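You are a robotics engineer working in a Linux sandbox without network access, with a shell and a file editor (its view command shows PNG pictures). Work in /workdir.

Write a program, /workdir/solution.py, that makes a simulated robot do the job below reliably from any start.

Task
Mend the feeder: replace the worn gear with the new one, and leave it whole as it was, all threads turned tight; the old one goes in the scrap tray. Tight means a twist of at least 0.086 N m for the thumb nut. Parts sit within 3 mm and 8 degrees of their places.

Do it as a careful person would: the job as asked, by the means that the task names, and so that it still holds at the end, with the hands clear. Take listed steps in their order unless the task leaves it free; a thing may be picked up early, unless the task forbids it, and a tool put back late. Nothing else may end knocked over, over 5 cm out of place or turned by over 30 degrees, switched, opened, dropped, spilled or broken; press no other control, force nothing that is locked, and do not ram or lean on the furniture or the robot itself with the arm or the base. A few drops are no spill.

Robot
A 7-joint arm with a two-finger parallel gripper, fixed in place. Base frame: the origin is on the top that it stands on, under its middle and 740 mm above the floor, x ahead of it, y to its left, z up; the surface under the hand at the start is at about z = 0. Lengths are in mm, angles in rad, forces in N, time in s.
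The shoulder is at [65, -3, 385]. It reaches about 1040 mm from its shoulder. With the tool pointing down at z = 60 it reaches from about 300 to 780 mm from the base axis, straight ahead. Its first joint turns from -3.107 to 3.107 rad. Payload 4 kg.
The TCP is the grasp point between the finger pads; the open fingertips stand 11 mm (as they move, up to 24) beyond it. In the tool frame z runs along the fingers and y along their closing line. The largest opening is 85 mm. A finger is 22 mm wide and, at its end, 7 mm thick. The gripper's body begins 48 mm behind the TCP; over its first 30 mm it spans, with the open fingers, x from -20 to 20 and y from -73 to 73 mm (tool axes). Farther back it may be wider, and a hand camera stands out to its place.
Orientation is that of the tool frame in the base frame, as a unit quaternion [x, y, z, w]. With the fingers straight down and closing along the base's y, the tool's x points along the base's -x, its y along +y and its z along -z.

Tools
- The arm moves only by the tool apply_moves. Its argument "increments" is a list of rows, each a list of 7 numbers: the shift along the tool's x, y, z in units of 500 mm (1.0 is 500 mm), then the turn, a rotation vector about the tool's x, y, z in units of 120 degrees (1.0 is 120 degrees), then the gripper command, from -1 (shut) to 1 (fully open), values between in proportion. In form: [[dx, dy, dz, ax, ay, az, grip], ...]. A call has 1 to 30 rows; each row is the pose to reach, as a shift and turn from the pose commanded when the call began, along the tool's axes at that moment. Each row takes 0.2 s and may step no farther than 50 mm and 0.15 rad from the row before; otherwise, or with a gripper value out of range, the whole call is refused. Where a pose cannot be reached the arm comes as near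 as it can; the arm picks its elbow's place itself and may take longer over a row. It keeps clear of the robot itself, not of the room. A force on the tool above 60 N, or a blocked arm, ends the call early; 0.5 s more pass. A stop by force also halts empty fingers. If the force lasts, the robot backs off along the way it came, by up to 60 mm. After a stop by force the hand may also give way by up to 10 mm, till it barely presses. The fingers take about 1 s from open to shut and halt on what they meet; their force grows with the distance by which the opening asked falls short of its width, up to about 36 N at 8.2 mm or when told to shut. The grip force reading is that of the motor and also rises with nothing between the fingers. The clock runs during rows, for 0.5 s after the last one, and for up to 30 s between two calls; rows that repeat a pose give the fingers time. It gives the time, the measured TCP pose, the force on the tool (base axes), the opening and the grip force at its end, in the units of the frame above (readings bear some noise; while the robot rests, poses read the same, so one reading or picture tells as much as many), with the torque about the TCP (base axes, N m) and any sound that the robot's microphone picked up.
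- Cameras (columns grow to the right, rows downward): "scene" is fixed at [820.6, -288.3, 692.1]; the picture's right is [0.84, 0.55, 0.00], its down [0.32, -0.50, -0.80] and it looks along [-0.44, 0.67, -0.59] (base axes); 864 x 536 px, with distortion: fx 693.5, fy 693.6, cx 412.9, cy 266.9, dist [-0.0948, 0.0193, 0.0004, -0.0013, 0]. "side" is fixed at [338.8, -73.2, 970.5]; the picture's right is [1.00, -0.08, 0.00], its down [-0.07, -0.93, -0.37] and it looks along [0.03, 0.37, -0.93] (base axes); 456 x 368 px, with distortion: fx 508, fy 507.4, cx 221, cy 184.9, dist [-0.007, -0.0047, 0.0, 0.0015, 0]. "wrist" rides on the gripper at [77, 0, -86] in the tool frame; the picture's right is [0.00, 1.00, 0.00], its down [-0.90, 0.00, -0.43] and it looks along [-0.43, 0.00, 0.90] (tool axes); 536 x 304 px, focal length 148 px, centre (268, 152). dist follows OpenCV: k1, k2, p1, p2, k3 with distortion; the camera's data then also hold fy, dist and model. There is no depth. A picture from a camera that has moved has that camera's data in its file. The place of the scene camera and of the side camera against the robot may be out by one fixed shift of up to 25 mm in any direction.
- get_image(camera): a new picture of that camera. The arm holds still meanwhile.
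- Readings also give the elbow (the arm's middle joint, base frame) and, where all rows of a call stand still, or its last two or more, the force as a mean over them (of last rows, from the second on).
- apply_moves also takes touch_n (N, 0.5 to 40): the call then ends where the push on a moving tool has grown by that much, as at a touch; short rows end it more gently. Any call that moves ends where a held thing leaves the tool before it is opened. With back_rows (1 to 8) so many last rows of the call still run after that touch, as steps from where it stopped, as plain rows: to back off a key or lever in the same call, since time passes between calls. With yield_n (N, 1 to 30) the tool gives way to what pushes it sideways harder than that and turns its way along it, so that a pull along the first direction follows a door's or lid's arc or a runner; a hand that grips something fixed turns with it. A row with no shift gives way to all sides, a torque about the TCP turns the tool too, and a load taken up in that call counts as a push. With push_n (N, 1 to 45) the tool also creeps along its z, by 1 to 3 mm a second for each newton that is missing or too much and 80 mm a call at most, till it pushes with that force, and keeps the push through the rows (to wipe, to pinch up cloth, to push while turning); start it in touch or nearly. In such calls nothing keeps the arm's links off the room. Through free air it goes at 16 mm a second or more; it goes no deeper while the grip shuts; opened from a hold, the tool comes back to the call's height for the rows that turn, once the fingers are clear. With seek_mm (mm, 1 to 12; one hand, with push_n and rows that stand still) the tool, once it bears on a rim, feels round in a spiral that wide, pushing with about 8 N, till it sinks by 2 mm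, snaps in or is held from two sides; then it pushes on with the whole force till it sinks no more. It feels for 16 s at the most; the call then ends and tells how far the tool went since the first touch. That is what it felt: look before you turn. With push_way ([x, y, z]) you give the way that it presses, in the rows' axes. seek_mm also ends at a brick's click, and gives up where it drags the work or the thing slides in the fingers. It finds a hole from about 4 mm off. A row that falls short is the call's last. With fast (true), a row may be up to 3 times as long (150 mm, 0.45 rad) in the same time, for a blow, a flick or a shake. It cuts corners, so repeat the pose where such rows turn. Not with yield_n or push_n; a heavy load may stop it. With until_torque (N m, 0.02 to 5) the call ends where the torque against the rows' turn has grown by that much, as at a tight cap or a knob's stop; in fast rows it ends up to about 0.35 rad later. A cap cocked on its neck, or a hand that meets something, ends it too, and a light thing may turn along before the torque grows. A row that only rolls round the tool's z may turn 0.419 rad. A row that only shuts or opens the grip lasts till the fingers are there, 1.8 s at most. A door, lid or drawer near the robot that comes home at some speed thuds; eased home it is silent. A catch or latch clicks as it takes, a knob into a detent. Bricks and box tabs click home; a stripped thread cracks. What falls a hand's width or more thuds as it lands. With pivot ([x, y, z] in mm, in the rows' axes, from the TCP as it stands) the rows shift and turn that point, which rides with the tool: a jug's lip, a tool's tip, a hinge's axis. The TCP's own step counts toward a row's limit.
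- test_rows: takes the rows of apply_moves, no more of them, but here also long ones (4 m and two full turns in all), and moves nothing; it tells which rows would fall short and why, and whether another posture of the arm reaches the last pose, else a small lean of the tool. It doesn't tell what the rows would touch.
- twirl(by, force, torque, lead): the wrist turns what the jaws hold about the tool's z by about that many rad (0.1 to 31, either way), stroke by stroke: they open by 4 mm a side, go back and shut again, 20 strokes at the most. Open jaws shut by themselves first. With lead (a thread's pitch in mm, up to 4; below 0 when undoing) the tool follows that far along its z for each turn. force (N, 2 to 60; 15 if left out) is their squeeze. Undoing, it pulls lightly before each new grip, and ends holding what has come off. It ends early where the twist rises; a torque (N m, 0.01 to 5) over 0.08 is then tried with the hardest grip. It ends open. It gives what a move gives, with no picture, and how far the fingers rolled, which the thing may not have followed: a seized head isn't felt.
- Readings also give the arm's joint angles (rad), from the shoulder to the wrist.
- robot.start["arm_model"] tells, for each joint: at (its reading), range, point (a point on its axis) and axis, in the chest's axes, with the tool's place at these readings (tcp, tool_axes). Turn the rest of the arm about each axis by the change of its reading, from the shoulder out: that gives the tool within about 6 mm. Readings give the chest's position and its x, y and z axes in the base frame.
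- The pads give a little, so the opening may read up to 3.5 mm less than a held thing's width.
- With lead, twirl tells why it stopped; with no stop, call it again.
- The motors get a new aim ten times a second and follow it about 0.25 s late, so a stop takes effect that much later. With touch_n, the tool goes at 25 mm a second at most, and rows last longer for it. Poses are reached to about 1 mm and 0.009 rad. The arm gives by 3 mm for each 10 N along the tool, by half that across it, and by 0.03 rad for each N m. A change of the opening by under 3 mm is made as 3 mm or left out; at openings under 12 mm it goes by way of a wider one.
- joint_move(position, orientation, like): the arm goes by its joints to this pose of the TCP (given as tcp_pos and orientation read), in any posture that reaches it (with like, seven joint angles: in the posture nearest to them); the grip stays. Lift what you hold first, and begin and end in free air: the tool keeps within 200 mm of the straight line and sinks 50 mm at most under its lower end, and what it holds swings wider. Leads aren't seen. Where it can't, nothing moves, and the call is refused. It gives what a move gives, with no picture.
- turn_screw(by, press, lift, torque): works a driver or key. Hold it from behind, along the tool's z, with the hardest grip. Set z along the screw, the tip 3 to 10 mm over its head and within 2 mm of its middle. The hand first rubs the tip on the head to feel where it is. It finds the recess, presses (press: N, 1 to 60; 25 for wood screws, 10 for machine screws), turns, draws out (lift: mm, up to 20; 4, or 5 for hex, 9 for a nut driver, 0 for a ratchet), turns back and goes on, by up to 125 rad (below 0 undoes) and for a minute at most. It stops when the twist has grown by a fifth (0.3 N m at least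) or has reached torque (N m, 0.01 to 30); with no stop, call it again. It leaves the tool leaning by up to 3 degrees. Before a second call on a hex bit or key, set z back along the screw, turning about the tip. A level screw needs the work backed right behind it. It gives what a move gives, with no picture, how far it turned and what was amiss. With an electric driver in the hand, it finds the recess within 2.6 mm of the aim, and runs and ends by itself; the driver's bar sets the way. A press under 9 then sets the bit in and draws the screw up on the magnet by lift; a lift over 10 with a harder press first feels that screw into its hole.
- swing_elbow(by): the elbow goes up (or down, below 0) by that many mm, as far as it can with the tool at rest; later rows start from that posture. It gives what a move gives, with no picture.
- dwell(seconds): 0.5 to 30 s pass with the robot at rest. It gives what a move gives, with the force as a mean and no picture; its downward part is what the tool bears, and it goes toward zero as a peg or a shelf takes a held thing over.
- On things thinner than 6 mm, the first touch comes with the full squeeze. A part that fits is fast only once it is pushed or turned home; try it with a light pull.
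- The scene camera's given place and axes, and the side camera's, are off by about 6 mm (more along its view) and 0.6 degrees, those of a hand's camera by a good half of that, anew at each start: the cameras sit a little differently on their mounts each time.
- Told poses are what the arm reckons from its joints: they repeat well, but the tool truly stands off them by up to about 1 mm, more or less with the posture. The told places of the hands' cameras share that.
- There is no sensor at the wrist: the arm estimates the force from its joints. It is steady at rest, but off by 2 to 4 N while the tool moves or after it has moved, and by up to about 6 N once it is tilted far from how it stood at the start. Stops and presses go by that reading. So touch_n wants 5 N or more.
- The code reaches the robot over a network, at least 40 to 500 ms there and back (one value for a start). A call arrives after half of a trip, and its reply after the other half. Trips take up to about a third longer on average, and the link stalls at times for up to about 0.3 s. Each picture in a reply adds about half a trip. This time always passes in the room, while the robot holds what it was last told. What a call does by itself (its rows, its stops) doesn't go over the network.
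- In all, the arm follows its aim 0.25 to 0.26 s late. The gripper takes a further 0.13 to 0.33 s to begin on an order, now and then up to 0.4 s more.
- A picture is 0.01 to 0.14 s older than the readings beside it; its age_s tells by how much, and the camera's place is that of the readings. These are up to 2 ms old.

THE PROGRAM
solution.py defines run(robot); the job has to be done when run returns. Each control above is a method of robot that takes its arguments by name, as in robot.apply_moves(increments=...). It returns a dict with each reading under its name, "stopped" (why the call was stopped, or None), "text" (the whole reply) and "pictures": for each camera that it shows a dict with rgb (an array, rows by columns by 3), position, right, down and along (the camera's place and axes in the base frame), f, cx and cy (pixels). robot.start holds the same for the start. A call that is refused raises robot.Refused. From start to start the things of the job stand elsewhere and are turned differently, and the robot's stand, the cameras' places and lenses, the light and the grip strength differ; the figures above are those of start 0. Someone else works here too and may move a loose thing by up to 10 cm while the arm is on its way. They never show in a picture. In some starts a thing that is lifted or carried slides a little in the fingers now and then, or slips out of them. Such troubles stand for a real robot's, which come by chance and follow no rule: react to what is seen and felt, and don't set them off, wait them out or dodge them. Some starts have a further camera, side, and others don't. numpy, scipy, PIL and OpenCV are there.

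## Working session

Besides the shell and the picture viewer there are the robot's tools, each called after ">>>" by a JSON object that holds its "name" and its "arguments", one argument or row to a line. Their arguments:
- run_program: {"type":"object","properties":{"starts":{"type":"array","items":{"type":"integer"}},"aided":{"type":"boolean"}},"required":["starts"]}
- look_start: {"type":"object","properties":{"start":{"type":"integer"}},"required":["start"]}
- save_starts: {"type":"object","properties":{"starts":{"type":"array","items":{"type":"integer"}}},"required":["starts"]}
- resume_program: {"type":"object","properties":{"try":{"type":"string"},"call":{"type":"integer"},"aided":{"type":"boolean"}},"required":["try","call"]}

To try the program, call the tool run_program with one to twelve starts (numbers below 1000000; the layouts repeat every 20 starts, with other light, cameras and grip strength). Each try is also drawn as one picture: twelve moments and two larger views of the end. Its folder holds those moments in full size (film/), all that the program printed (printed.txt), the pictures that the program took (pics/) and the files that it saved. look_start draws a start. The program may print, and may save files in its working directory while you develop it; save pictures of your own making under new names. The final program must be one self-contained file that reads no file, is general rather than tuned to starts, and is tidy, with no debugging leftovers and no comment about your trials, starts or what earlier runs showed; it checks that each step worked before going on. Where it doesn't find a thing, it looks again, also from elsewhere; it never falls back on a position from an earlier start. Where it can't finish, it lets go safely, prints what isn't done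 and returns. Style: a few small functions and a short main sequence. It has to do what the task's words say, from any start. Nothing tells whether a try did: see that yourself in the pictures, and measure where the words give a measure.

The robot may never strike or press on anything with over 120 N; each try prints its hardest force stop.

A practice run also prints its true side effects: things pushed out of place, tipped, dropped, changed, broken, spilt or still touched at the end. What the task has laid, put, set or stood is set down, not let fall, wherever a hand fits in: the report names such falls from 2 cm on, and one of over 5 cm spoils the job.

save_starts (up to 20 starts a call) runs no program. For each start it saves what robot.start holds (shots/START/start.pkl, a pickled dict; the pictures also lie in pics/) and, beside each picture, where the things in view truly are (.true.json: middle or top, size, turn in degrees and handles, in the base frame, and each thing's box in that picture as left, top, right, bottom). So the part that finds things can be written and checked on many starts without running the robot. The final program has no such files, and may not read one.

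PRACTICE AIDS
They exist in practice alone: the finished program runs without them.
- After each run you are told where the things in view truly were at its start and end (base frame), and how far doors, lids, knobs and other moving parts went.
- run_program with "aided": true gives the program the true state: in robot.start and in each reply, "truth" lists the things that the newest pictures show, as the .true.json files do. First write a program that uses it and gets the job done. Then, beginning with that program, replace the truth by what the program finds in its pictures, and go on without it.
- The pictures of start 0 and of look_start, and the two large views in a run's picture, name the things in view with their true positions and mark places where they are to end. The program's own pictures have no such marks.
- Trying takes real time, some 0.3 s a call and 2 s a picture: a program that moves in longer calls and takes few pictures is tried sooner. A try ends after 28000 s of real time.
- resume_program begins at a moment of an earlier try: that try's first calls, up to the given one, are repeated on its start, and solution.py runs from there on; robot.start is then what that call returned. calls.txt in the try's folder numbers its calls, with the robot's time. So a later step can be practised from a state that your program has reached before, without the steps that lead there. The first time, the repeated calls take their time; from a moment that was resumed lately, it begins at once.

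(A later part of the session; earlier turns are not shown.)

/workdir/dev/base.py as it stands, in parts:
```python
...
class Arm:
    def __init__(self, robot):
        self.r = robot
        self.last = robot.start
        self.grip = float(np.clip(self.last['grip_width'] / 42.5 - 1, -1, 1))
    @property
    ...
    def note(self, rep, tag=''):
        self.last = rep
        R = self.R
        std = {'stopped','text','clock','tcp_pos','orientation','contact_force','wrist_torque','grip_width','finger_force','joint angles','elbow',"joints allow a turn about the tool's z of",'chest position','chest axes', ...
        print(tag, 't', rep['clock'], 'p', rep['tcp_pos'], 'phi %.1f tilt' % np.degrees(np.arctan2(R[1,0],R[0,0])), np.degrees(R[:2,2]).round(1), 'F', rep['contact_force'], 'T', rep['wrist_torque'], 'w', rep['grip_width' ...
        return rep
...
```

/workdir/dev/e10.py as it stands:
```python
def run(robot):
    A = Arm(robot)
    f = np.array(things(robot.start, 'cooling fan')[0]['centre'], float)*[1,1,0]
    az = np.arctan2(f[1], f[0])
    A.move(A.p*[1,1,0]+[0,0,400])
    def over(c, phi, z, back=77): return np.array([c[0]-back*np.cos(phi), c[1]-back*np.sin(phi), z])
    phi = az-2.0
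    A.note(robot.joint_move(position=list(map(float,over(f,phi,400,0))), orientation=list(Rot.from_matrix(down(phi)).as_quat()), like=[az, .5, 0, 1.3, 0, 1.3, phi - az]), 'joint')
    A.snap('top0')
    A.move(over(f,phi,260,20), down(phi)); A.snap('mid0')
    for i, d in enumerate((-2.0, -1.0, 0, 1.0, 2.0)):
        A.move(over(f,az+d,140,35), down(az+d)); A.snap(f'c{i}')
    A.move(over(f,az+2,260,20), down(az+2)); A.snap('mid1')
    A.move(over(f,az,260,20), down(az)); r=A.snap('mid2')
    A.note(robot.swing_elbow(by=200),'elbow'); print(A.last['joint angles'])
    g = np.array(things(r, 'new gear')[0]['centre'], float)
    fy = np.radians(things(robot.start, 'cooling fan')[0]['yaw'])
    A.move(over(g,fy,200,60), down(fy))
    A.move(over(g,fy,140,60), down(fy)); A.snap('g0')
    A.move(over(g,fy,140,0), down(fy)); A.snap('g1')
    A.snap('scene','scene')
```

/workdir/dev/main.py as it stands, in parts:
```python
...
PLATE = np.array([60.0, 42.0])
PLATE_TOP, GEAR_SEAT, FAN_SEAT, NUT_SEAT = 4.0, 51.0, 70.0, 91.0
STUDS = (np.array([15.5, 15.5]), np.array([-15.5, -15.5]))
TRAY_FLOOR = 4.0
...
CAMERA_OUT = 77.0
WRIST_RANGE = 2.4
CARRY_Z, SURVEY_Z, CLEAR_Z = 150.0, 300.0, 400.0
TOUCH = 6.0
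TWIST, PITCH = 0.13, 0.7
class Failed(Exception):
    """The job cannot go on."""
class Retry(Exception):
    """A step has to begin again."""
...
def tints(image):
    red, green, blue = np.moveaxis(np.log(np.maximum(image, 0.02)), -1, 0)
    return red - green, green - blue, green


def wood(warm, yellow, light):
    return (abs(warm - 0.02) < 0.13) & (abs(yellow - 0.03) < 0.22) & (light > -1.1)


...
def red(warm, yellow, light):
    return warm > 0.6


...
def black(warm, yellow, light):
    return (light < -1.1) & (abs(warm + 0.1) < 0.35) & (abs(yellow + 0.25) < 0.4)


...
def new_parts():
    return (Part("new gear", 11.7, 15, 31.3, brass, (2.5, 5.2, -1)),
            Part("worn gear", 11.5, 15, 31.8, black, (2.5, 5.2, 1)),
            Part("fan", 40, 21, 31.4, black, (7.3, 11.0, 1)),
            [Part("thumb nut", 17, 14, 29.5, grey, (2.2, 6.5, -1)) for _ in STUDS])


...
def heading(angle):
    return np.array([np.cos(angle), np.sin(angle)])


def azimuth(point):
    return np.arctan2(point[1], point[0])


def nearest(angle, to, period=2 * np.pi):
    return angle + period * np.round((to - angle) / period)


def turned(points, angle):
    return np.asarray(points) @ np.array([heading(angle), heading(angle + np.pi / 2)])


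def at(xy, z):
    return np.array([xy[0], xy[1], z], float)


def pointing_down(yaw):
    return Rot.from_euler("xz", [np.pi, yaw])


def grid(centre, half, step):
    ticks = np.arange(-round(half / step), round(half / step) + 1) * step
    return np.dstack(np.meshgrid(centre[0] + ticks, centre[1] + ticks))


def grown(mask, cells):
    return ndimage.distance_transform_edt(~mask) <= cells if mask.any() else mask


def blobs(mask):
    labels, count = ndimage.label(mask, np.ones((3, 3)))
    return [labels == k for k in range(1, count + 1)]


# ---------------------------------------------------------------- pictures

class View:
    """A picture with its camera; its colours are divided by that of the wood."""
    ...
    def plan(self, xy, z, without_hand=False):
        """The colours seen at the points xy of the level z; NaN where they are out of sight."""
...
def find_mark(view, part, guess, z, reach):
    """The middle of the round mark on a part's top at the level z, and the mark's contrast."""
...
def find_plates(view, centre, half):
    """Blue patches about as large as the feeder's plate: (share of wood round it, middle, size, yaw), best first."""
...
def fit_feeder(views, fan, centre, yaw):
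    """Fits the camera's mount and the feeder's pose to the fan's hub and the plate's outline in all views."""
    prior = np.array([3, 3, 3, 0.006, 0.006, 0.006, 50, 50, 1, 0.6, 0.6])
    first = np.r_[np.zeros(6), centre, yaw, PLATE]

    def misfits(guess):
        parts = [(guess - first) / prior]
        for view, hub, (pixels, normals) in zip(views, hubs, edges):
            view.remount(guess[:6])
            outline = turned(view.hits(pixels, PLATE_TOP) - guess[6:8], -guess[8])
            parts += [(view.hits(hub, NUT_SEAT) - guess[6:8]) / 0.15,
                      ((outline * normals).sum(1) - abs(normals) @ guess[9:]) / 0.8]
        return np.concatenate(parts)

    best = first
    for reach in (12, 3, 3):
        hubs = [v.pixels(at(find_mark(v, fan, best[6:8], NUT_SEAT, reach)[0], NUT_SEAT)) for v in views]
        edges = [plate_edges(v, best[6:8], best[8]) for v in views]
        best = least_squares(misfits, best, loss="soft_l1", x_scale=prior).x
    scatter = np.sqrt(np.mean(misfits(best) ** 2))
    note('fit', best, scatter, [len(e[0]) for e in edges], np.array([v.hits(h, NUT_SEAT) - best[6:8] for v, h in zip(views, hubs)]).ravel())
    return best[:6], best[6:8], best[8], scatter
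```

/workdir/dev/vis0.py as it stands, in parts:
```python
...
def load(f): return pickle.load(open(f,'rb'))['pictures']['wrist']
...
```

```bash
cd /workdir; sed -i 's/prior = np.array(\[3, 3, 3, 0.006/prior = np.array([4, 4, 7, 0.006/' dev/main.py; cat >> dev/main.py <<'E'


# ---------------------------------------------------------------- the bench round the feeder

class Bench:
    """A plan of the bench from the newest pictures, and how high things stand on it."""
    STEP = 3.0

    def __init__(self, centre, yaw):
        self.centre, self.yaw = centre, yaw
        self.xy = grid(centre, 480, self.STEP)
        self.radius = np.linalg.norm(self.xy - centre, axis=2)
        self.plate = (abs(turned(self.xy - centre, -yaw)) < PLATE + 2).all(2)
        self.colours = np.full((*self.radius.shape, 3), np.nan, np.float32)
        self.walls = self.heights = None

    def add(self, view):
        colours = view.plan(self.xy, 0.0, without_hand=True)
        seen = np.isfinite(colours[..., 0])
        self.colours[seen] = colours[seen]

    def raise_walls(self):
        """Takes all that is wide and not wood (leaflet, robot's stand, floor) for walls that lean away."""
        shades = tints(self.colours)
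        strange = ~wood(*shades) & ~grown(red(*shades), 3) & ~grown(self.plate, 4)
        core = ndimage.distance_transform_edt(ndimage.binary_fill_holes(strange) & ~grown(wood(*shades), 0) | ndimage.binary_closing(strange, iterations=2)) > 12
        self.walls = grown(core, 15) & ~wood(*shades) | grown(core, 11)
        slope = np.clip(15 + 2.3 * (self.radius - self.radius[self.walls].min(initial=480)), 0, 275)
        self.heights = np.maximum.reduce([slope * self.walls, 6 * self.plate, 58 * (self.radius < 56) * self.plate,
                                          106 * (self.radius < 32), 95 * (np.linalg.norm(self.xy, axis=2) < 235)])

    def clutter(self):
        return ~wood(*tints(self.colours)) | (self.heights > 0)

    def safe_z(self, start, end):
        """The lowest TCP height at which the hand, turned any way, passes over all between two points."""
        way = end[:2] - start[:2]
        along = np.clip((self.xy - start[:2]) @ way / max(way @ way, 1e-6), 0, 1)
        off = np.linalg.norm(self.xy - start[:2] - along[..., None] * way, axis=2)
        return max(self.heights[off < reach].max(initial=0) + over for reach, over in ((45, 44), (85, -35), (112, -55)))

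    def free_spot(self, avoid=()):
        """The nearest clear spot for putting a part by."""
        room = ndimage.distance_transform_edt(~self.clutter()) * self.STEP
        off_walls = ndimage.distance_transform_edt(~self.walls) * self.STEP
        reach = np.linalg.norm(self.xy, axis=2)
        for place in avoid:
            room = np.minimum(room, np.linalg.norm(self.xy - place[:2], axis=2) - 20)
        cost = (self.radius + 8 * np.maximum(50 - room, 0) + 3 * np.maximum(130 - off_walls, 0)
                + 3 * np.maximum(125 - self.radius, 0) + 5 * np.maximum(abs(reach - 530) - 150, 0))
        return self.xy[np.unravel_index(cost.argmin(), cost.shape)]

    def best_yaw(self, tcp, part, opening, yaws, now):
        """Of the given yaws, that which leaves the hand most room at tcp."""
        heights = np.maximum(self.heights, 25 * (self.clutter() & ~grown(self.plate, 2)))
        distance = np.linalg.norm(self.xy - tcp[:2], axis=2)
        near = (heights > 0) & (distance < 160) & ((distance > 0.75 * part.width + 8) | (self.heights > 0))
        points, tops = self.xy[near] - tcp[:2], heights[near] - tcp[2]
        boxes = ((0, 11, opening / 2 + 9, -25), (0, 15, opening / 2 + 30, 10), (0, 38, opening / 2 + 35, 48), (65, 35, 45, 65))

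        def cost(yaw):
            x, y = turned(points, -yaw).T
            gaps = [np.linalg.norm(np.maximum([abs(x - middle) - long, abs(y) - wide, low - tops], 0), axis=0).min(initial=99)
                    for middle, long, wide, low in boxes]
            return np.exp(-np.array(gaps) / 8).sum() + 0.02 * abs(yaw - now) + 0.01 * (yaw - azimuth(tcp)) ** 2

        return min(yaws, key=cost)

    def sightings(self, part):
        """Patches on the bench with the part's colour and about its size."""
        area = part.width ** 2
        mask = part.colour(*tints(self.colours)) & ~self.walls & (self.radius > 34)
        if part.width > 30:
            mask = ndimage.binary_fill_holes(ndimage.binary_closing(mask))
        return [self.xy[patch].mean(0) for patch in blobs(mask) if 0.1 * area < patch.sum() * self.STEP ** 2 < 4 * area]

    def tray(self):
        """The middle of the red tray nearest to the feeder, or None."""
        mask = ndimage.binary_fill_holes(red(*tints(self.colours))) & ~self.plate
        trays = [self.xy[patch].mean(0) for patch in blobs(mask) if 7000 < patch.sum() * self.STEP ** 2 < 20000]
        return min(trays, key=lambda xy: np.linalg.norm(xy - self.centre), default=None)


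# ---------------------------------------------------------------- the arm

class Arm:
    """Moves in the base frame, and keeps track of the pose that the rows of a call start from."""

    def __init__(self, robot):
        self.robot = robot
        self.opening = 85.0
        self.mount = np.zeros(6)
        self.read(robot.start)

    def read(self, reply, aim=None):
        self.reply = reply
        self.pos, self.turn = np.array(reply["tcp_pos"], float), Rot.from_quat(reply["orientation"])
        self.width, self.stopped = reply["grip_width"], reply.get("stopped")
        self.yaw = nearest(azimuth(self.turn.apply([0, 1, 0])) + np.pi / 2, azimuth(self.pos) + reply["joint angles"][6])
        self.aim = self.pos, self.turn
        if aim and not self.stopped:
            shift, twist = self.pos - aim[0], (aim[1].inv() * self.turn).as_rotvec()
            if np.linalg.norm(shift) < 2.5 and np.linalg.norm(twist) < 0.025:
                self.aim = aim[0] + 0.3 * shift, aim[1] * Rot.from_rotvec(0.3 * twist)

    def rows(self, poses, **options):
        pos, turn = self.aim
        rows = [[*turn.inv().apply(p - pos) / 500, *(turn.inv() * t).as_rotvec(degrees=True) / 120, self.opening / 42.5 - 1]
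                for p, t in poses]
        self.read(self.robot.apply_moves(increments=np.array(rows).tolist(), **options), None if "push_n" in options else poses[-1])

    def go(self, pos, yaw=None, step=40.0, **options):
        """Straight to pos with the hand pointing down; tells whether it got there."""
        yaw = self.yaw if yaw is None else yaw
        start, yaw0 = self.aim[0], self.yaw
        count = int(max(np.linalg.norm(pos - start) / step, abs(yaw - yaw0) / 0.125)) + 1
        poses = [(start + (pos - start) * k, pointing_down(yaw0 + (yaw - yaw0) * k)) for k in np.arange(1, count + 1) / count]
        for first in range(0, count, 24):
            self.rows(poses[first:first + 24], **options)
            if self.stopped:
                return False
        return np.linalg.norm(self.pos - pos) < 3

    def grip(self, opening):
        self.opening = opening
        self.rows([self.aim])

    def press(self, force, **options):
        self.rows([self.aim] * 4, push_n=force, **options)

    def twirl(self, **options):
        self.read(self.robot.twirl(**options))
        self.opening = self.width if self.reply["finger_force"] < 10 else 0.0

    def raise_elbow(self):
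        if abs(self.reply["joint angles"][2]) > 0.5:
            self.read(self.robot.swing_elbow(by=300))

    def hoist(self, xy):
        """High over xy, with the elbow up and the wrist in the middle of its range."""
        self.go(at(self.pos, CLEAR_Z))
        for yaw in azimuth(xy) + np.array([0, 1.0, -1.0]):
            self.go(at(xy, CLEAR_Z), self.yaw + azimuth(xy) - azimuth(self.pos))
            try:
                self.read(self.robot.joint_move(position=at(xy, CLEAR_Z).tolist(), orientation=pointing_down(yaw).as_quat().tolist(),
                                                like=[azimuth(xy), 0.5, 0, 1.3, 0, 1.3, yaw - azimuth(xy)]))
                return
            except self.robot.Refused:
                continue
        self.go(at(xy, CLEAR_Z), azimuth(xy))
        self.raise_elbow()

    def look(self, camera="wrist"):
        picture = self.robot.get_image(camera=camera)["pictures"][camera]
        return View(picture, self.mount) if camera == "wrist" else View(picture)


def in_range(yaws, xy):
    """Those of the yaws that the wrist can take over xy."""
    yaws = nearest(np.asarray(yaws, float), azimuth(xy))
    return yaws[abs(yaws - azimuth(xy)) < WRIST_RANGE]


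def travel(arm, bench, pos, yaw):
    """Up, across at a safe height and down to pos."""
    z = max(bench.safe_z(arm.pos, pos), CARRY_Z if np.linalg.norm(pos[:2] - arm.pos[:2]) > 90 else 0, min(pos[2], CARRY_Z))
    if arm.pos[2] < z - 3:
        arm.go(at(arm.aim[0], z))
    if not arm.go(at(pos, max(z, pos[2])), yaw):
        arm.raise_elbow()
        if not arm.go(at(pos, max(z, pos[2])), yaw):
            raise Retry("the arm falls short")
    if pos[2] < z - 1 and not arm.go(pos, yaw, step=25):
        raise Retry("the way down is blocked")


def look_down(arm, bench, xy, z, yaw):
    """A picture from right over xy."""
    tcp = xy - CAMERA_OUT * heading(yaw)
    travel(arm, bench, at(tcp, max(z, bench.safe_z(tcp, tcp))), yaw)
    view = arm.look()
    bench.add(view)
    return view


# ---------------------------------------------------------------- finding things

def find_feeder(arm):
    """Middle and yaw of the blue plate, seen from above."""
    seen = [plate for picture in arm.robot.start["pictures"].values() for plate in find_plates(View(picture), (0, 0), 900)]
    guesses = [plate[1] for plate in sorted(seen, key=lambda plate: -plate[0])]
    for guess in guesses + [500 * heading(angle) for angle in (0.5, -0.3, 1.2, -1.0)]:
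        arm.hoist(guess)
        for _ in range(2):
            plates = [p for p in find_plates(arm.look(), guess, 450) if abs(p[2] - 2 * PLATE).max() < 18]
            if not plates:
                break
            _, guess, _, yaw = plates[0]
            if arm.pos[2] < CLEAR_Z - 20:
                return guess, yaw
            arm.go(at(guess - CAMERA_OUT * heading(arm.yaw), SURVEY_Z + 10))
    raise Failed("the feeder was not found")


def measure_feeder(arm, fan, centre, yaw):
    """Looks at the feeder from all round: this gives its exact pose and the hand camera's true mount."""
    views = []
    for turn in azimuth(centre) + np.array([-2.1, 0, 2.1]):
        if not views:
            arm.go(at(centre, 220), turn)
        for back in (0, 65):
            arm.go(at(centre - back * heading(turn), 140), turn)
            views.append(arm.look())
    arm.mount, centre, yaw, scatter = fit_feeder(views, fan, centre, yaw)
    if scatter > 2:
        raise Failed("the feeder could not be measured")
    return Bench(centre, nearest(yaw, azimuth(centre) - 0.4, np.pi))


def survey(arm, bench):
    """Maps the bench from high over the feeder."""
    arm.go(at(arm.aim[0], max(arm.pos[2], 200)))
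    for turn in sorted(azimuth(bench.centre) + np.array([-1.05, 0, 1.05]), key=lambda turn: turn * np.sign(azimuth(bench.centre) - arm.yaw)):
        arm.go(at(bench.centre - 55 * heading(turn), SURVEY_Z), turn)
        bench.add(arm.look())
    bench.raise_walls()


def inspect(arm, bench, part, guess):
    """Looks closely at guess; True if the part stands there, and then its place is noted."""
    for _ in range(2):
        yaws = in_range(arm.yaw + np.arange(-6, 6) * np.pi / 6, guess)
        yaw = min(yaws, key=lambda y: bench.safe_z(*[guess - CAMERA_OUT * heading(y)] * 2) / 40 + abs(y - arm.yaw))
        view = look_down(arm, bench, guess, 110, yaw)
        near = [xy for xy in bench.sightings(part) if np.linalg.norm(xy - guess) < 25]
        if not near:
            return False
        middle = min(near, key=lambda xy: np.linalg.norm(xy - guess))
        place, contrast = find_mark(view, part, middle, part.height, 5)
        note('inspect', part.name, guess, middle, place, contrast)
        if np.linalg.norm(place - guess) < 12:
            break
        guess = place
    if contrast < 0.12:
        return False
    part.place = at(place, 0)
    if part.width > 30:
        xy = grid(place, 32, 0.5)
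        spokes = ((xy - place) @ [1, 1j])[black(*tints(view.plan(xy, part.height)))]
        part.yaw = nearest(np.angle(-(spokes ** 4).sum()) / 4, part.yaw, np.pi / 2)
    return True


def locate(arm, bench, part, others=()):
    """Finds a loose part: first where it was last, then all over the bench, from more and more sides."""
    if part.place is not None and inspect(arm, bench, part, part.place[:2]):
        return
    last = bench.centre if part.place is None else part.place[:2]
    tried = [other.place[:2] for other in others if other.place is not None]
    for side in (None, "above", *np.arange(6) * np.pi / 3):
        if side == "above":
            survey(arm, bench)
        elif side is not None:
            post = bench.centre + 170 * heading(side)
            if not 330 < np.linalg.norm(post) < 740:
                continue
            look_down(arm, bench, post, 230, azimuth(post))
        for guess in sorted(bench.sightings(part), key=lambda xy: np.linalg.norm(xy - last))[:3]:
            if all(np.linalg.norm(guess - xy) > 12 for xy in tried) and 260 < np.linalg.norm(guess) < 830:
                if inspect(arm, bench, part, guess):
                    return
                tried.append(guess)
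    raise Failed(f"the {part.name} was not found")


# ---------------------------------------------------------------- handling

def holds(arm, part):
    return -4 < arm.width - part.width < 2


def check_hold(arm, part):
    if not holds(arm, part):
        raise Retry(f"the {part.name} is not in the fingers")


def in_hand(arm, part, depth):
    """How far the middle of the held part's top, depth under the TCP, stands off the hand's axis."""
    place, contrast = find_mark(arm.look(), part, arm.pos[:2], arm.pos[2] - depth, 6)
    off = arm.turn.inv().apply(at(place, arm.pos[2] - depth) - arm.pos)
    note('in_hand', part.name, off, contrast)
    return off[:2]


def grasp(arm, part, foot, yaw):
    """Lowers the open fingers round the part that stands at foot, and shuts them."""
    if not arm.go(foot + [0, 0, part.hold], yaw, step=4, touch_n=TOUCH + 2):
        raise Retry(f"the fingers met something beside the {part.name}")
    arm.grip(0)
    check_hold(arm, part)
    part.depth = arm.pos[2] - foot[2] - part.height
    part.off = in_hand(arm, part, part.depth)


def pick_up(arm, bench, part, others=()):
    locate(arm, bench, part, others)
    opening = part.width + 16
    yaws = part.yaw + np.array([0, -1, 1]) * np.pi / 2 if part.width > 30 else np.arange(24) * np.pi / 12
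    yaw = bench.best_yaw(part.place + [0, 0, part.hold], part, opening, in_range(yaws, part.place), arm.yaw)
    arm.opening = opening
    travel(arm, bench, part.place + [0, 0, part.hold + 28], yaw)
    place, contrast = find_mark(arm.look(), part, part.place[:2], part.height, 7)
    note('close', part.name, place, contrast)
    if contrast < 0.12:
        raise Retry(f"the {part.name} has moved")
    part.place = at(place, 0)
    grasp(arm, part, part.place, yaw)
    part.turn = nearest(0, yaw - part.yaw, np.pi / 2)
    arm.go(at(arm.aim[0], arm.pos[2] + 30), step=10)
    check_hold(arm, part)


def let_go(arm, opening, rise):
    arm.grip(opening)
    arm.go(arm.aim[0] + [0, 0, rise], step=8)


def set_down(arm, bench, part, foot):
    opening = part.width + 14
    yaws = in_range(arm.yaw + np.arange(24) * np.pi / 12, foot)
    yaw = bench.best_yaw(foot + [0, 0, part.hold], part, opening, yaws, arm.yaw)
    travel(arm, bench, foot + [0, 0, part.hold + 12], yaw)
    check_hold(arm, part)
    arm.go(foot + [0, 0, part.hold - 7], yaw, step=2, touch_n=TOUCH)
    part.place, part.yaw = at(arm.pos, foot[2]), yaw - part.turn
    let_go(arm, opening, 35)


def put_by(arm, bench, part, others):
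    avoid = [other.place for other in others if other.place is not None]
    for _ in range(3):
        spot = bench.free_spot(avoid)
        look_down(arm, bench, spot, CARRY_Z, arm.yaw)
        check_hold(arm, part)
        if not bench.clutter()[np.linalg.norm(bench.xy - spot, axis=2) < 38].any():
            break
    set_down(arm, bench, part, at(spot, 0))


def fit_on(arm, bench, part, seat, yaw, drop, force):
    """Lowers the held part over its shaft or studs, feeling for the way in; drop is the depth of that way."""
    home = seat[2] + part.hold
    travel(arm, bench, at(seat, max(CARRY_Z - 10, home + drop + 8)), yaw)
    check_hold(arm, part)
    off = in_hand(arm, part, part.depth)
    goal = seat[:2] - off[0] * heading(yaw)
    arm.go(at(goal, home + drop + 5), yaw, step=6, touch_n=TOUCH + 2)
    arm.go(at(goal, home - 3), yaw, step=2, touch_n=TOUCH)
    note('fit', part.name, arm.pos[2] - home)
    if arm.pos[2] > home + min(drop / 2, 4):
        arm.press(force, seek_mm=3)
    elif force:
        arm.press(force)
    note('fit2', part.name, arm.pos[2] - home)
    return arm.pos[2] - home


# ---------------------------------------------------------------- the steps of the job

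def unscrew(arm, bench, nut, stud):
    arm.opening = nut.width + 12
    yaw = azimuth(stud)
    travel(arm, bench, at(stud, NUT_SEAT + nut.hold + 15), yaw)
    if not arm.go(at(stud, NUT_SEAT + nut.hold - 0.5), yaw, step=4, touch_n=TOUCH + 2):
        raise Retry("the fingers met something beside the nut")
    for _ in range(6):
        arm.twirl(by=-31, lead=-PITCH)
        if arm.opening == 0:
            break
    check_hold(arm, nut)
    nut.turn = 0
    arm.go(at(arm.pos, CARRY_Z), step=8)
    arm.raise_elbow()


def take_off(arm, bench, part, seat, opening):
    arm.opening = opening
    travel(arm, bench, at(seat, CARRY_Z - 15), bench.yaw)
    grasp(arm, part, seat, bench.yaw)
    part.turn = 0
    arm.go(at(seat, CARRY_Z), bench.yaw, step=6)
    check_hold(arm, part)


def scrap(arm, bench, gear):
    tray = bench.tray()
    look_down(arm, bench, tray, 200, arm.yaw)
    set_down(arm, bench, gear, at(bench.tray(), TRAY_FLOOR))


def screw_on(arm, bench, nut, stud):
    fit_on(arm, bench, nut, at(stud, NUT_SEAT + 4.7), azimuth(stud), 4.8, 5)
    for _ in range(6):
        arm.twirl(by=31, lead=PITCH, torque=TWIST)
        if arm.stopped:
            break
    let_go(arm, nut.width + 12, 30)
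    arm.raise_elbow()


def run(robot):
    arm = Arm(robot)
    gear, worn, fan, nuts = new_parts()
    bench = measure_feeder(arm, fan, *find_feeder(arm))
    survey(arm, bench)
    studs = [bench.centre + turned(stud, bench.yaw) for stud in STUDS]
    for nut, stud in zip(nuts, studs):
        unscrew(arm, bench, nut, stud)
        put_by(arm, bench, nut, nuts)
    take_off(arm, bench, fan, at(bench.centre, FAN_SEAT), 58)
    put_by(arm, bench, fan, nuts)
    take_off(arm, bench, worn, at(bench.centre, GEAR_SEAT), 17.5)
    scrap(arm, bench, worn)
    pick_up(arm, bench, gear)
    fit_on(arm, bench, gear, at(bench.centre, GEAR_SEAT), bench.yaw, 12.5, 12)
    let_go(arm, 17.5, 50)
    pick_up(arm, bench, fan)
    fit_on(arm, bench, fan, at(bench.centre, FAN_SEAT), bench.yaw + fan.turn, 30.5, 12)
    let_go(arm, 58, 40)
    for nut, stud in zip(nuts, studs):
        pick_up(arm, bench, nut)
        screw_on(arm, bench, nut, stud)
    arm.go(at(bench.centre - 60 * heading(arm.yaw), 220))
    arm.look()
E
cat > dev/wrap.py <<'E'


# ======================= development wrapper =======================
import pickle, traceback
np.set_printoptions(precision=2, suppress=True, linewidth=250)
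_LOG = open('log.txt', 'w')
def note(*a):
    print('      #', *[np.round(x, 3) if isinstance(x, (float, np.floating)) else x for x in a], file=_LOG, flush=True)
class _Proxy:
    def __init__(s, r): s.r = r; s.start = r.start; s.Refused = r.Refused; s.n = 0; s.k = 0; s.last = r.start
    def __getattr__(s, name):
        fn = getattr(s.r, name)
        def call(**kw):
            import sys
            f = sys._getframe(1); chain = []
            while f and f.f_code.co_name not in ('_run', 'run'):
                chain.append(f.f_code.co_name); f = f.f_back
            who = '<'.join([c for c in chain if c not in ('rows', 'go', 'look', '<lambda>', 'attempt')][:3])
            try: rep = fn(**kw)
            except Exception as e:
                print(name, who, 'REFUSED', e, file=_LOG, flush=True); raise
            s.n += 1
            if name == 'get_image':
                s.k += 1
                pic = rep['pictures'][kw['camera']]
                pickle.dump(dict(pic=pic, truth=rep.get('truth'), who=who, state={k: v for k, v in s.last.items() if k not in ('pictures', 'truth', 'text')}), open(f'v{s.k:03d}.pkl', 'wb'))
                T = [(x['name'].split()[0][:4], *[int(v) for v in x['centre']], int(x['yaw']), int(x['tilt'])) for x in rep.get('truth') or [] if 'centre' in x and x['name'] != 'leaflet']
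                print(f'{s.n:3d} v{s.k:03d}', who, *T, file=_LOG, flush=True)
                return rep
            s.last = rep
            R = Rot.from_quat(rep['orientation']).as_matrix()
            opts = {k: (np.round(v, 2).tolist() if not isinstance(v, (str, bool)) else v) for k, v in kw.items() if k not in ('increments', 'position', 'orientation', 'like')}
            extra = {k: v for k, v in rep.items() if k in ('fingers rolled', 'strokes', 'the tool went since the first touch') or 'sound' in k or 'heard' in k}
            J = rep['joint angles']
            print(f"{s.n:3d} {name[:5]}{len(kw.get('increments', []))} {who} t{rep['clock']:.0f} p{rep['tcp_pos']} y{np.degrees(np.arctan2(R[1,0],R[0,0])):.1f} tl{np.degrees(R[:2,2]).round(1)} F{rep['contact_force']} Tz{rep['wrist_torque'][2]} w{rep['grip_width']}/{rep['finger_force']:.0f} j3 {J[2]:.1f} j7 {J[6]:.1f}", opts or '', extra or '', ('STOP ' + str(rep['stopped'])[:150]) if rep['stopped'] else '', file=_LOG, flush=True)
            known = {'stopped','text','clock','tcp_pos','orientation','contact_force','wrist_torque','grip_width','finger_force','joint angles','elbow',"joints allow a turn about the tool's z of",'chest position','chest axes',"truth","pictures","mean force",'fingers rolled','strokes','the tool went since the first touch','stops so far'}
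            more = {k: v for k, v in rep.items() if k not in known and not k.startswith('stopped')}
            if more: print('      MORE', str(more)[:300], file=_LOG, flush=True)
            return rep
        return call
_read = Arm.read
def _read2(self, reply, aim=None):
    _read(self, reply, aim)
    if aim and not self.stopped:
        print('ERR', *(self.pos - aim[0]).round(2), *(aim[1].inv() * self.turn).as_rotvec(degrees=True).round(2), file=open('err.txt', 'a'))
Arm.read = _read2
_run = run
def run(robot):
    try:
        _run(_Proxy(robot))
    except Exception:
        traceback.print_exc(file=_LOG); print(traceback.format_exc()[-300:])
    _LOG.flush()
E
cat > dev/t2.py <<'E'
import sys,pickle,json,glob; sys.path.insert(0,'dev')
import main; from main import *
np.set_printoptions(precision=1,suppress=True,linewidth=220)
out=[]
gear=new_parts()[0]
for s in [0,1,3,4,5,6,7,8,9]:
    L=lambda n: pickle.load(open(f'runs/011_start{s}/{n}.pkl','rb'))
    T={x['name']:x for x in L('top0')['truth'] if 'centre' in x}
    f=np.load(f'/tmp/fit{s}.npy'); b=Bench(f[6:8],f[8])
    for n in ['mid0','mid1','mid2']: b.add(View(L(n)['pictures']['wrist'],f[:6]))
    b.raise_walls()
    sp=[]
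    for k in range(3): sp.append(b.free_spot(sp))
    print(s,'gear',[x-T['new gear']['centre'][:2] for x in b.sightings(gear)],'tray',b.tray()-T['scrap tray']['centre'][:2],'safe',b.safe_z(b.centre,b.centre),'nuts',len(b.sightings(new_parts()[3][0])),'fan',len(b.sightings(new_parts()[2])))
    im=np.clip(np.nan_to_num(b.colours)*[170,135,90],0,255).astype(np.uint8)[...,::-1].copy()
    h=cv2.applyColorMap((np.maximum(b.heights,25*b.clutter())*0.9).astype(np.uint8),cv2.COLORMAP_JET)
    for p in sp: cv2.circle(im,tuple(((p-b.xy[0,0])/3).astype(int)),5,(0,255,0),1)
    out.append(np.hstack([im[::-1],h[::-1]]))
cv2.imwrite('/tmp/m.png',np.vstack([np.hstack(out[i:i+3]) for i in (0,3,6)]))
E
python3 dev/t2.py
```

```text
0 gear [array([3.1, 1.7]), array([-13.4, 448.7]), array([  4.6, 448.7]), array([ 25.6, 448.7]), array([ 55.6, 448.7]), array([102.1, 448.7]), array([142.6, 448.7]), array([195.1, 448.7]), array([237.1, 448.7]), array([252.1, 448.7]), array([294.1, 448.7]), array([327.1, 448.7])] tray [7.9 5. ] safe 150.0 nuts 7 fan 3
1 gear [array([-1.3,  2.2]), array([255.2, 303.7]), array([390.2, 303.7]), array([459.2, 303.7])] tray [4.3 5.4] safe 150.0 nuts 3 fan 1
3 gear [array([-1.4, -1.1]), array([-147.3,  548.3])] tray [9.2 0.1] safe 150.0 nuts 5 fan 2
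4 gear [array([ 2.7, -0.7]), array([-37.8, 431.3]), array([-19.8, 431.3]), array([  5.7, 431.3]), array([ 25.2, 431.3]), array([ 49.2, 431.3]), array([ 73.2, 431.3]), array([ 97.2, 431.3]), array([151.2, 431.3]), array([184.2, 431.3])] tray [5.3 3.5] safe 150.0 nuts 2 fan 2
5 gear [array([-0.6, -3.1]), array([10.8,  0.5]), array([138.3, 363.5]), array([156.3, 362. ]), array([186.3, 362. ])] tray [-0.  -7.4] safe 150.0 nuts 6 fan 1
6 gear [array([-0.2, -1.1]), array([514.2, 146.8])] tray [-2.  -8.9] safe 150.0 nuts 4 fan 1
7 gear [array([ 0.6, -2.4]), array([196.7, 452.5]), array([252.2, 451. ]), array([268.7, 451. ]), array([289.7, 451. ]), array([304.7, 451. ]), array([324.2, 451. ]), array([345.2, 451. ]), array([366.2, 451. ]), array([382.7, 451. ]), array([ 24.2, 454. ]), array([ 45.2, 454. ]), array([232.7, 469. ]), array([ 55.7, 475. ]), array([ 67.7, 475. ])] tray [6.8 2.7] safe 150.0 nuts 5 fan 1
8 gear [array([ 1.6, -1.4]), array([387.8, 248.9]), array([351.8, 284.9]), array([302.3, 337.4])] tray [ 5.9 -1.2] safe 150.0 nuts 7 fan 3
9 gear [array([ 3.2, -3.9]), array([400.7, 107.1]), array([381.2, 126.6]), array([342.2, 165.6]), array([312.2, 195.6]), array([288.2, 219.6])] tray [ 9.6 -2.4] safe 150.0 nuts 5 fan 0
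```

View /tmp/m.png

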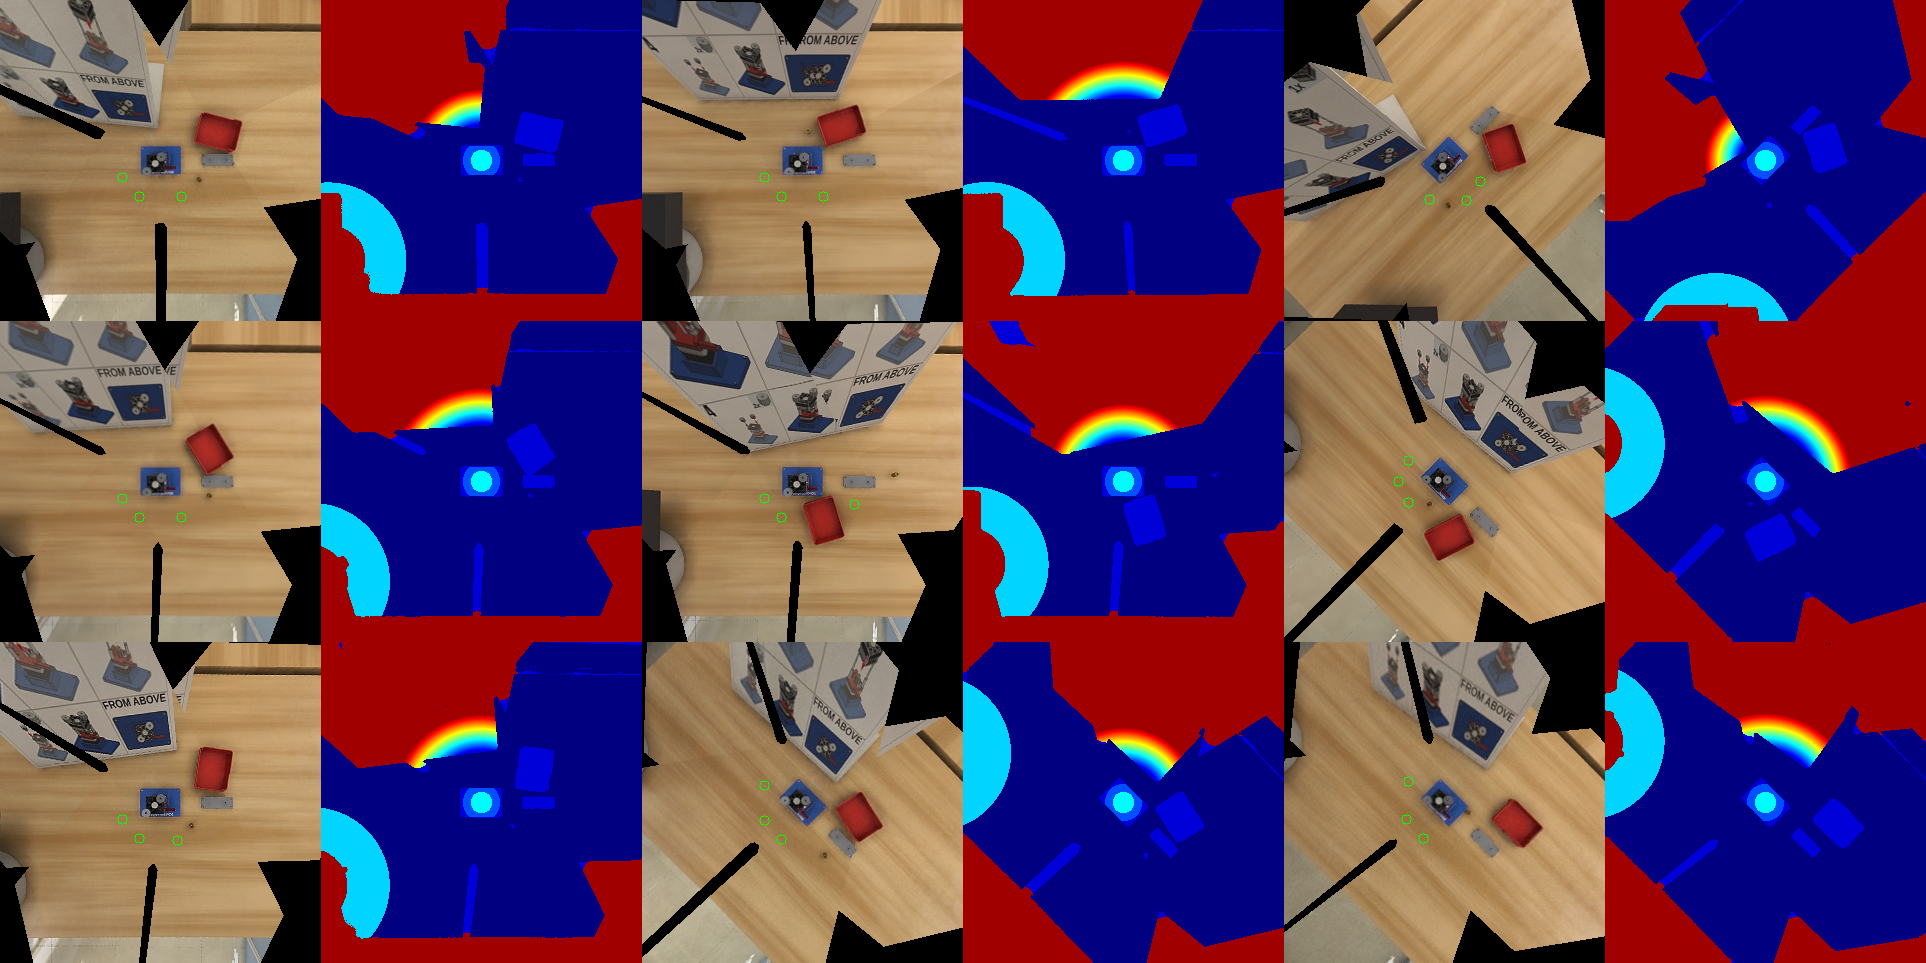

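```bash
cd /workdir; cat dev/main.py dev/wrap.py > solution.py
```

```text
(no output)
```

>>> {"name": "run_program", "arguments": {
  "starts": [0],
  "aided": true
}}

```text
start 0: the program ran to its end; ended at 1039 s after 171 calls; force stops 0; side effects: none; picture: runs/012_start0/film.png
truly, at the start (base frame, mm): new gear middle [573.0, 242.0, 8.0], turned 66.0 degrees; cooling fan middle [460.0, 300.0, 81.0], turned 0.0 degrees; thumb nut middle [476.0, 315.0, 98.0], turned 0.0 degrees; thumb nut middle [445.0, 284.0, 98.0], turned 0.0 degrees; scrap tray top [625.0, 380.0, 4.0], turned 165.0 degrees; leaflet middle [252.0, 514.0, 133.0], turned -6.0 degrees
truly, at the end (base frame, mm): new gear middle [460.0, 300.0, 59.0], turned -1.0 degrees; cooling fan middle [460.0, 300.0, 80.0], turned 0.0 degrees; thumb nut middle [476.0, 315.0, 98.0], turned -91.0 degrees; thumb nut middle [445.0, 284.0, 98.0], turned 63.0 degrees; worn gear middle [625.0, 379.0, 12.0], turned 0.0 degrees; scrap tray top [625.0, 380.0, 4.0], turned 165.0 degrees; scrap tray middle [625.0, 380.0, 13.0], turned 165.0 degrees; leaflet middle [252.0, 514.0, 133.0], turned -6.0 degrees
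```

```bash
cd /workdir; cat > dev/show.sh <<'E'
#!/bin/bash
# show.sh run [regex] : compact log
sed -E 's/np.float64//g; s/, /,/g; s/; the commanded pose is now the measured one//; s/apply//; s/ +/ /g' runs/$1/log.txt | grep -E "${2:-.}" | cut -c1-${3:-260}
E
chmod +x dev/show.sh; dev/show.sh 012_start0 'STOP|#|MORE|twirl|push_n|swing|joint|REFUSED|Error' 330; python3 -c "
import numpy as np
e=np.array([l.split()[1:] for l in open('/workdir/runs/012_start0/err.txt')],float); print(len(e),e.mean(0).round(2),e.std(0).round(2),abs(e).max(0)); print(np.corrcoef(e[1:,0],e[:-1,0])[0,1])"
```

```text
 3 joint0 hoist<find_feeder t11 p[463.2,318.4,399.8] y34.4 tl[-0.1 0.1] F[-0.1,-0.3,0.1] Tz-0.09 w85.0/0 j3 -0.0 j7 -0.1 
 # fit [ 2.64 0.57 -0.08 0. 0. 0. 460.47 300.58 3.14 60.57 42.51] 0.525 [28,29,29,33,30,33] [ 0.1 -0.17 -0.23 0.4 0.09 -0.15 -0.09 0.02 -0.38 0.13 -0.07 -0.12]
 30 twirl0 twirl<unscrew t130 p[476.4,316.1,121.1] y-116.2 tl[ 0.2 -0.4] F[0.9,-0.6,-0.7] Tz-0.12 w27.6/0 j3 -0.9 j7 2.9 {'by': -31,'lead': -0.7} {'fingers rolled': -16.232,'strokes': 6} 
 31 twirl0 twirl<unscrew t198 p[476.0,316.1,122.7] y-116.4 tl[ 0.6 -0.6] F[0.8,0.8,0.0] Tz-0.04 w27.6/0 j3 -0.9 j7 2.9 {'by': -31,'lead': -0.7} {'fingers rolled': -12.566,'strokes': 5} 
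 32 twirl0 twirl<unscrew t250 p[476.7,316.3,128.4] y-116.7 tl[ 0.6 -0.3] F[0.1,0.6,-2.0] Tz0.01 w17.1/35 j3 -0.9 j7 2.9 {'by': -31,'lead': -0.7} {'fingers rolled': -9.425,'strokes': 4} STOP it has come off its thread and is still held
 34 swing0 raise_elbow<unscrew t253 p[476.1,316.3,151.1] y-116.6 tl[-0. -0.2] F[0.7,1.3,0.1] Tz-0.14 w17.1/35 j3 -0.7 j7 3.1 {'by': 300} 
 MORE {'out of reach,approached as far as the arm can': 'row 1'}
 40 10 set_down<put_by t268 p[523.4,192.4,28.5] y18.4 tl[0.1 0.2] F[-0.4,0.5,1.3] Tz-0.1 w17.1/36 j3 -0.2 j7 -0.4 {'touch_n': 6.0} STOP stopped in row 10: the force on the tool changed by as much as was asked; the commanded pose now lies on the row's line,as far along as the tool got
 47 twirl0 twirl<unscrew t354 p[445.1,285.0,121.6] y-118.0 tl[ 0.6 -0.3] F[0.7,0.3,-1.1] Tz-0.01 w27.6/0 j3 -1.0 j7 2.7 {'by': -31,'lead': -0.7} {'fingers rolled': -16.232,'strokes': 6} 
 48 twirl0 twirl<unscrew t423 p[444.8,284.6,124.0] y-118.4 tl[ 0.5 -0.2] F[0.3,0.6,-1.0] Tz-0.2 w27.3/0 j3 -0.9 j7 2.8 {'by': -31,'lead': -0.7} {'fingers rolled': -12.566,'strokes': 5} 
 49 twirl0 twirl<unscrew t474 p[445.0,284.6,130.0] y-119.0 tl[0.6 0.3] F[0.4,0.2,-1.1] Tz-0.15 w17.1/36 j3 -1.0 j7 2.8 {'by': -31,'lead': -0.7} {'fingers rolled': -9.425,'strokes': 4} STOP it has come off its thread and is still held
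 51 swing0 raise_elbow<unscrew t477 p[445.1,285.0,150.3] y-118.8 tl[-0.2 0. ] F[0.9,-0.4,0.0] Tz0.1 w17.1/36 j3 -0.7 j7 3.0 {'by': 300} 
 MORE {'out of reach,approached as far as the arm can': 'row 1'}
 56 10 set_down<put_by t487 p[398.1,193.0,29.5] y151.3 tl[-0. -0.1] F[0.6,0.2,2.4] Tz-0.01 w17.1/36 j3 -0.2 j7 1.6 {'touch_n': 6.0} STOP stopped in row 9: the force on the tool changed by as much as was asked; the commanded pose now lies on the row's line,as far along as the tool got
 # in_hand fan [ 0.07 -0.18 10.8 ] 0.583
 70 10 set_down<put_by t518 p[346.3,250.1,31.6] y165.1 tl[ 0.1 -0. ] F[-0.2,-0.1,2.2] Tz0.03 w39.9/36 j3 -0.2 j7 1.3 {'touch_n': 6.0} STOP stopped in row 9: the force on the tool changed by as much as was asked; the commanded pose now lies on the row's line,as far along as the tool got
 # in_hand worn gear [-0.82 0.61 16.4 ] 0.283
 84 10 set_down<scrap t547 p[626.2,380.7,35.8] y0.2 tl[-0.1 -0. ] F[0.5,-0.5,2.0] Tz-0.03 w11.5/36 j3 0.2 j7 -0.5 {'touch_n': 6.0} STOP stopped in row 10: the force on the tool changed by as much as was asked; the commanded pose now lies on the row's line,as far along as the tool got
 # inspect new gear [574.16 239.95] [574.47 239.08] [574.17 242.82] 0.935
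 # close new gear [574.09 242.77] 1.163
 # in_hand new gear [ 0.35 0.11 16.2 ] 1.214
 # in_hand new gear [ 0.23 0.28 16.2 ] 0.64
102 11 fit_on t577 p[460.1,300.7,82.1] y0.1 tl[ 0. -0.2] F[1.4,0.0,2.5] Tz0.03 w11.5/36 j3 0.2 j7 -0.5 {'touch_n': 6.0} STOP stopped in row 11: the force on the tool changed by as much as was asked; the commanded pose now lies on the row's line,as far along as the tool got
 # fit new gear -0.2
103 4 press<fit_on t578 p[460.4,300.8,82.1] y0.1 tl[ 0. -0.1] F[-1.2,-2.0,12.0] Tz0.05 w11.5/36 j3 0.2 j7 -0.5 {'push_n': 12} 
 # fit2 new gear -0.2
 # inspect fan [346.3 250.1] [346.3 250.69] [346.15 250.45] 1.109
 # close fan [346.12 250.16] 0.87
 # in_hand fan [ 0.4 0.13 10.6 ] 0.644
 # in_hand fan [ 0.55 0.11 10.6 ] 0.599
121 20 fit_on t616 p[460.2,300.9,102.1] y0.2 tl[0.2 0.2] F[0.3,-0.4,3.5] Tz0.01 w39.9/35 j3 0.0 j7 -0.6 {'touch_n': 6.0} STOP stopped in row 20: the force on the tool changed by as much as was asked; the commanded pose now lies on the row's line,as far along as the tool got
 # fit fan 0.7
122 4 press<fit_on t618 p[460.6,301.2,102.0] y0.2 tl[0.1 0.1] F[-0.1,-0.9,10.2] Tz-0.09 w39.9/35 j3 0.0 j7 -0.6 {'push_n': 12} 
 # fit2 fan 0.6
 # inspect thumb nut [523.4 192.4] [524.51 193.2 ] [524.08 193.05] 0.936
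 # close thumb nut [524.01 192.9 ] 0.863
 # in_hand thumb nut [-0.67 0.43 15.1 ] 1.049
 # in_hand thumb nut [-0.35 -0.02 15.1 ] 0.874
 # fit thumb nut -0.8
141 4 press<fit_on<screw_on t648 p[476.2,316.4,124.4] y33.4 tl[ 0.1 -0.2] F[-0.1,-0.2,4.4] Tz0.11 w17.1/36 j3 -0.1 j7 -0.1 {'push_n': 5} 
 # fit2 thumb nut -0.8
142 twirl0 twirl<screw_on t711 p[475.5,315.9,122.1] y-167.0 tl[0.5 0.6] F[0.8,-0.7,0.6] Tz-0.29 w26.2/0 j3 0.8 j7 -2.9 {'by': 31,'lead': 0.7,'torque': 0.13} {'fingers rolled': 16.057,'strokes': 6} 
143 twirl0 twirl<screw_on t783 p[476.2,316.1,120.7] y-167.9 tl[0.2 0.1] F[0.4,0.6,0.2] Tz0.0 w26.2/0 j3 0.8 j7 -3.0 {'by': 31,'lead': 0.7,'torque': 0.13} {'fingers rolled': 15.708,'strokes': 6} 
144 twirl0 twirl<screw_on t824 p[476.0,316.4,120.5] y-108.6 tl[0.4 0.3] F[0.6,-0.5,0.7] Tz-0.12 w26.2/0 j3 0.5 j7 -2.1 {'by': 31,'lead': 0.7,'torque': 0.13} {'fingers rolled': 6.213,'strokes': 4} STOP the twist at the wrist rose to the torque asked for
147 swing0 raise_elbow<screw_on t830 p[475.7,316.7,150.5] y-108.6 tl[ 0.2 -0. ] F[0.4,-0.4,0.0] Tz-0.03 w29.0/0 j3 0.3 j7 -2.3 {'by': 300} 
 MORE {'out of reach,approached as far as the arm can': 'row 1'}
 # inspect thumb nut [398.1 193. ] [397.17 193.58] [397.73 193.21] 1.08
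 # close thumb nut [397.51 192.92] 0.869
 # in_hand thumb nut [-0. -0.11 15.7 ] 0.798
 # in_hand thumb nut [ 0.13 0.01 15.7 ] 0.846
162 7 fit_on<screw_on t855 p[445.3,285.0,125.3] y32.7 tl[0.1 0.1] F[0.0,-0.3,2.0] Tz0.13 w17.5/35 j3 -0.4 j7 -0.5 {'touch_n': 6.0} STOP stopped in row 7: the force on the tool changed by as much as was asked; the commanded pose now lies on the row's line,as far along as the tool got
 # fit thumb nut 0.1
163 4 press<fit_on<screw_on t856 p[445.3,285.0,125.3] y32.7 tl[0.1 0.1] F[-0.3,-0.7,4.3] Tz0.13 w17.5/36 j3 -0.4 j7 -0.5 {'push_n': 5} 
 # fit2 thumb nut 0.1
164 twirl0 twirl<screw_on t920 p[444.6,285.0,122.9] y-167.6 tl[0.4 0.5] F[0.6,-0.7,-0.3] Tz0.01 w27.3/0 j3 0.8 j7 -2.9 {'by': 31,'lead': 0.7,'torque': 0.13} {'fingers rolled': 16.057,'strokes': 6} 
165 twirl0 twirl<screw_on t992 p[444.7,285.3,121.8] y-167.6 tl[ 0.7 -0.2] F[1.0,-1.3,0.3] Tz-0.15 w26.2/0 j3 0.8 j7 -2.9 {'by': 31,'lead': 0.7,'torque': 0.13} {'fingers rolled': 15.708,'strokes': 6} 
166 twirl0 twirl<screw_on t1032 p[444.8,285.0,121.1] y-109.9 tl[0.6 0.3] F[0.2,0.4,-0.1] Tz0.01 w26.9/0 j3 0.6 j7 -2.0 {'by': 31,'lead': 0.7,'torque': 0.13} {'fingers rolled': 5.62,'strokes': 4} STOP the twist at the wrist rose to the torque asked for
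169 swing0 raise_elbow<screw_on t1037 p[445.0,284.7,151.1] y-110.0 tl[0.3 0. ] F[0.9,-0.5,-1.0] Tz-0.01 w29.7/0 j3 0.3 j7 -2.3 {'by': 300} 
 MORE {'out of reach,approached as far as the arm can': 'row 1'}
109 [-0.06 -0.1  -0.16 -0.02 -0.01  0.03] [0.48 0.42 0.75 0.16 0.15 0.12] [1.82 1.02 4.77 0.46 0.51 0.35]
0.3923786501336553
```

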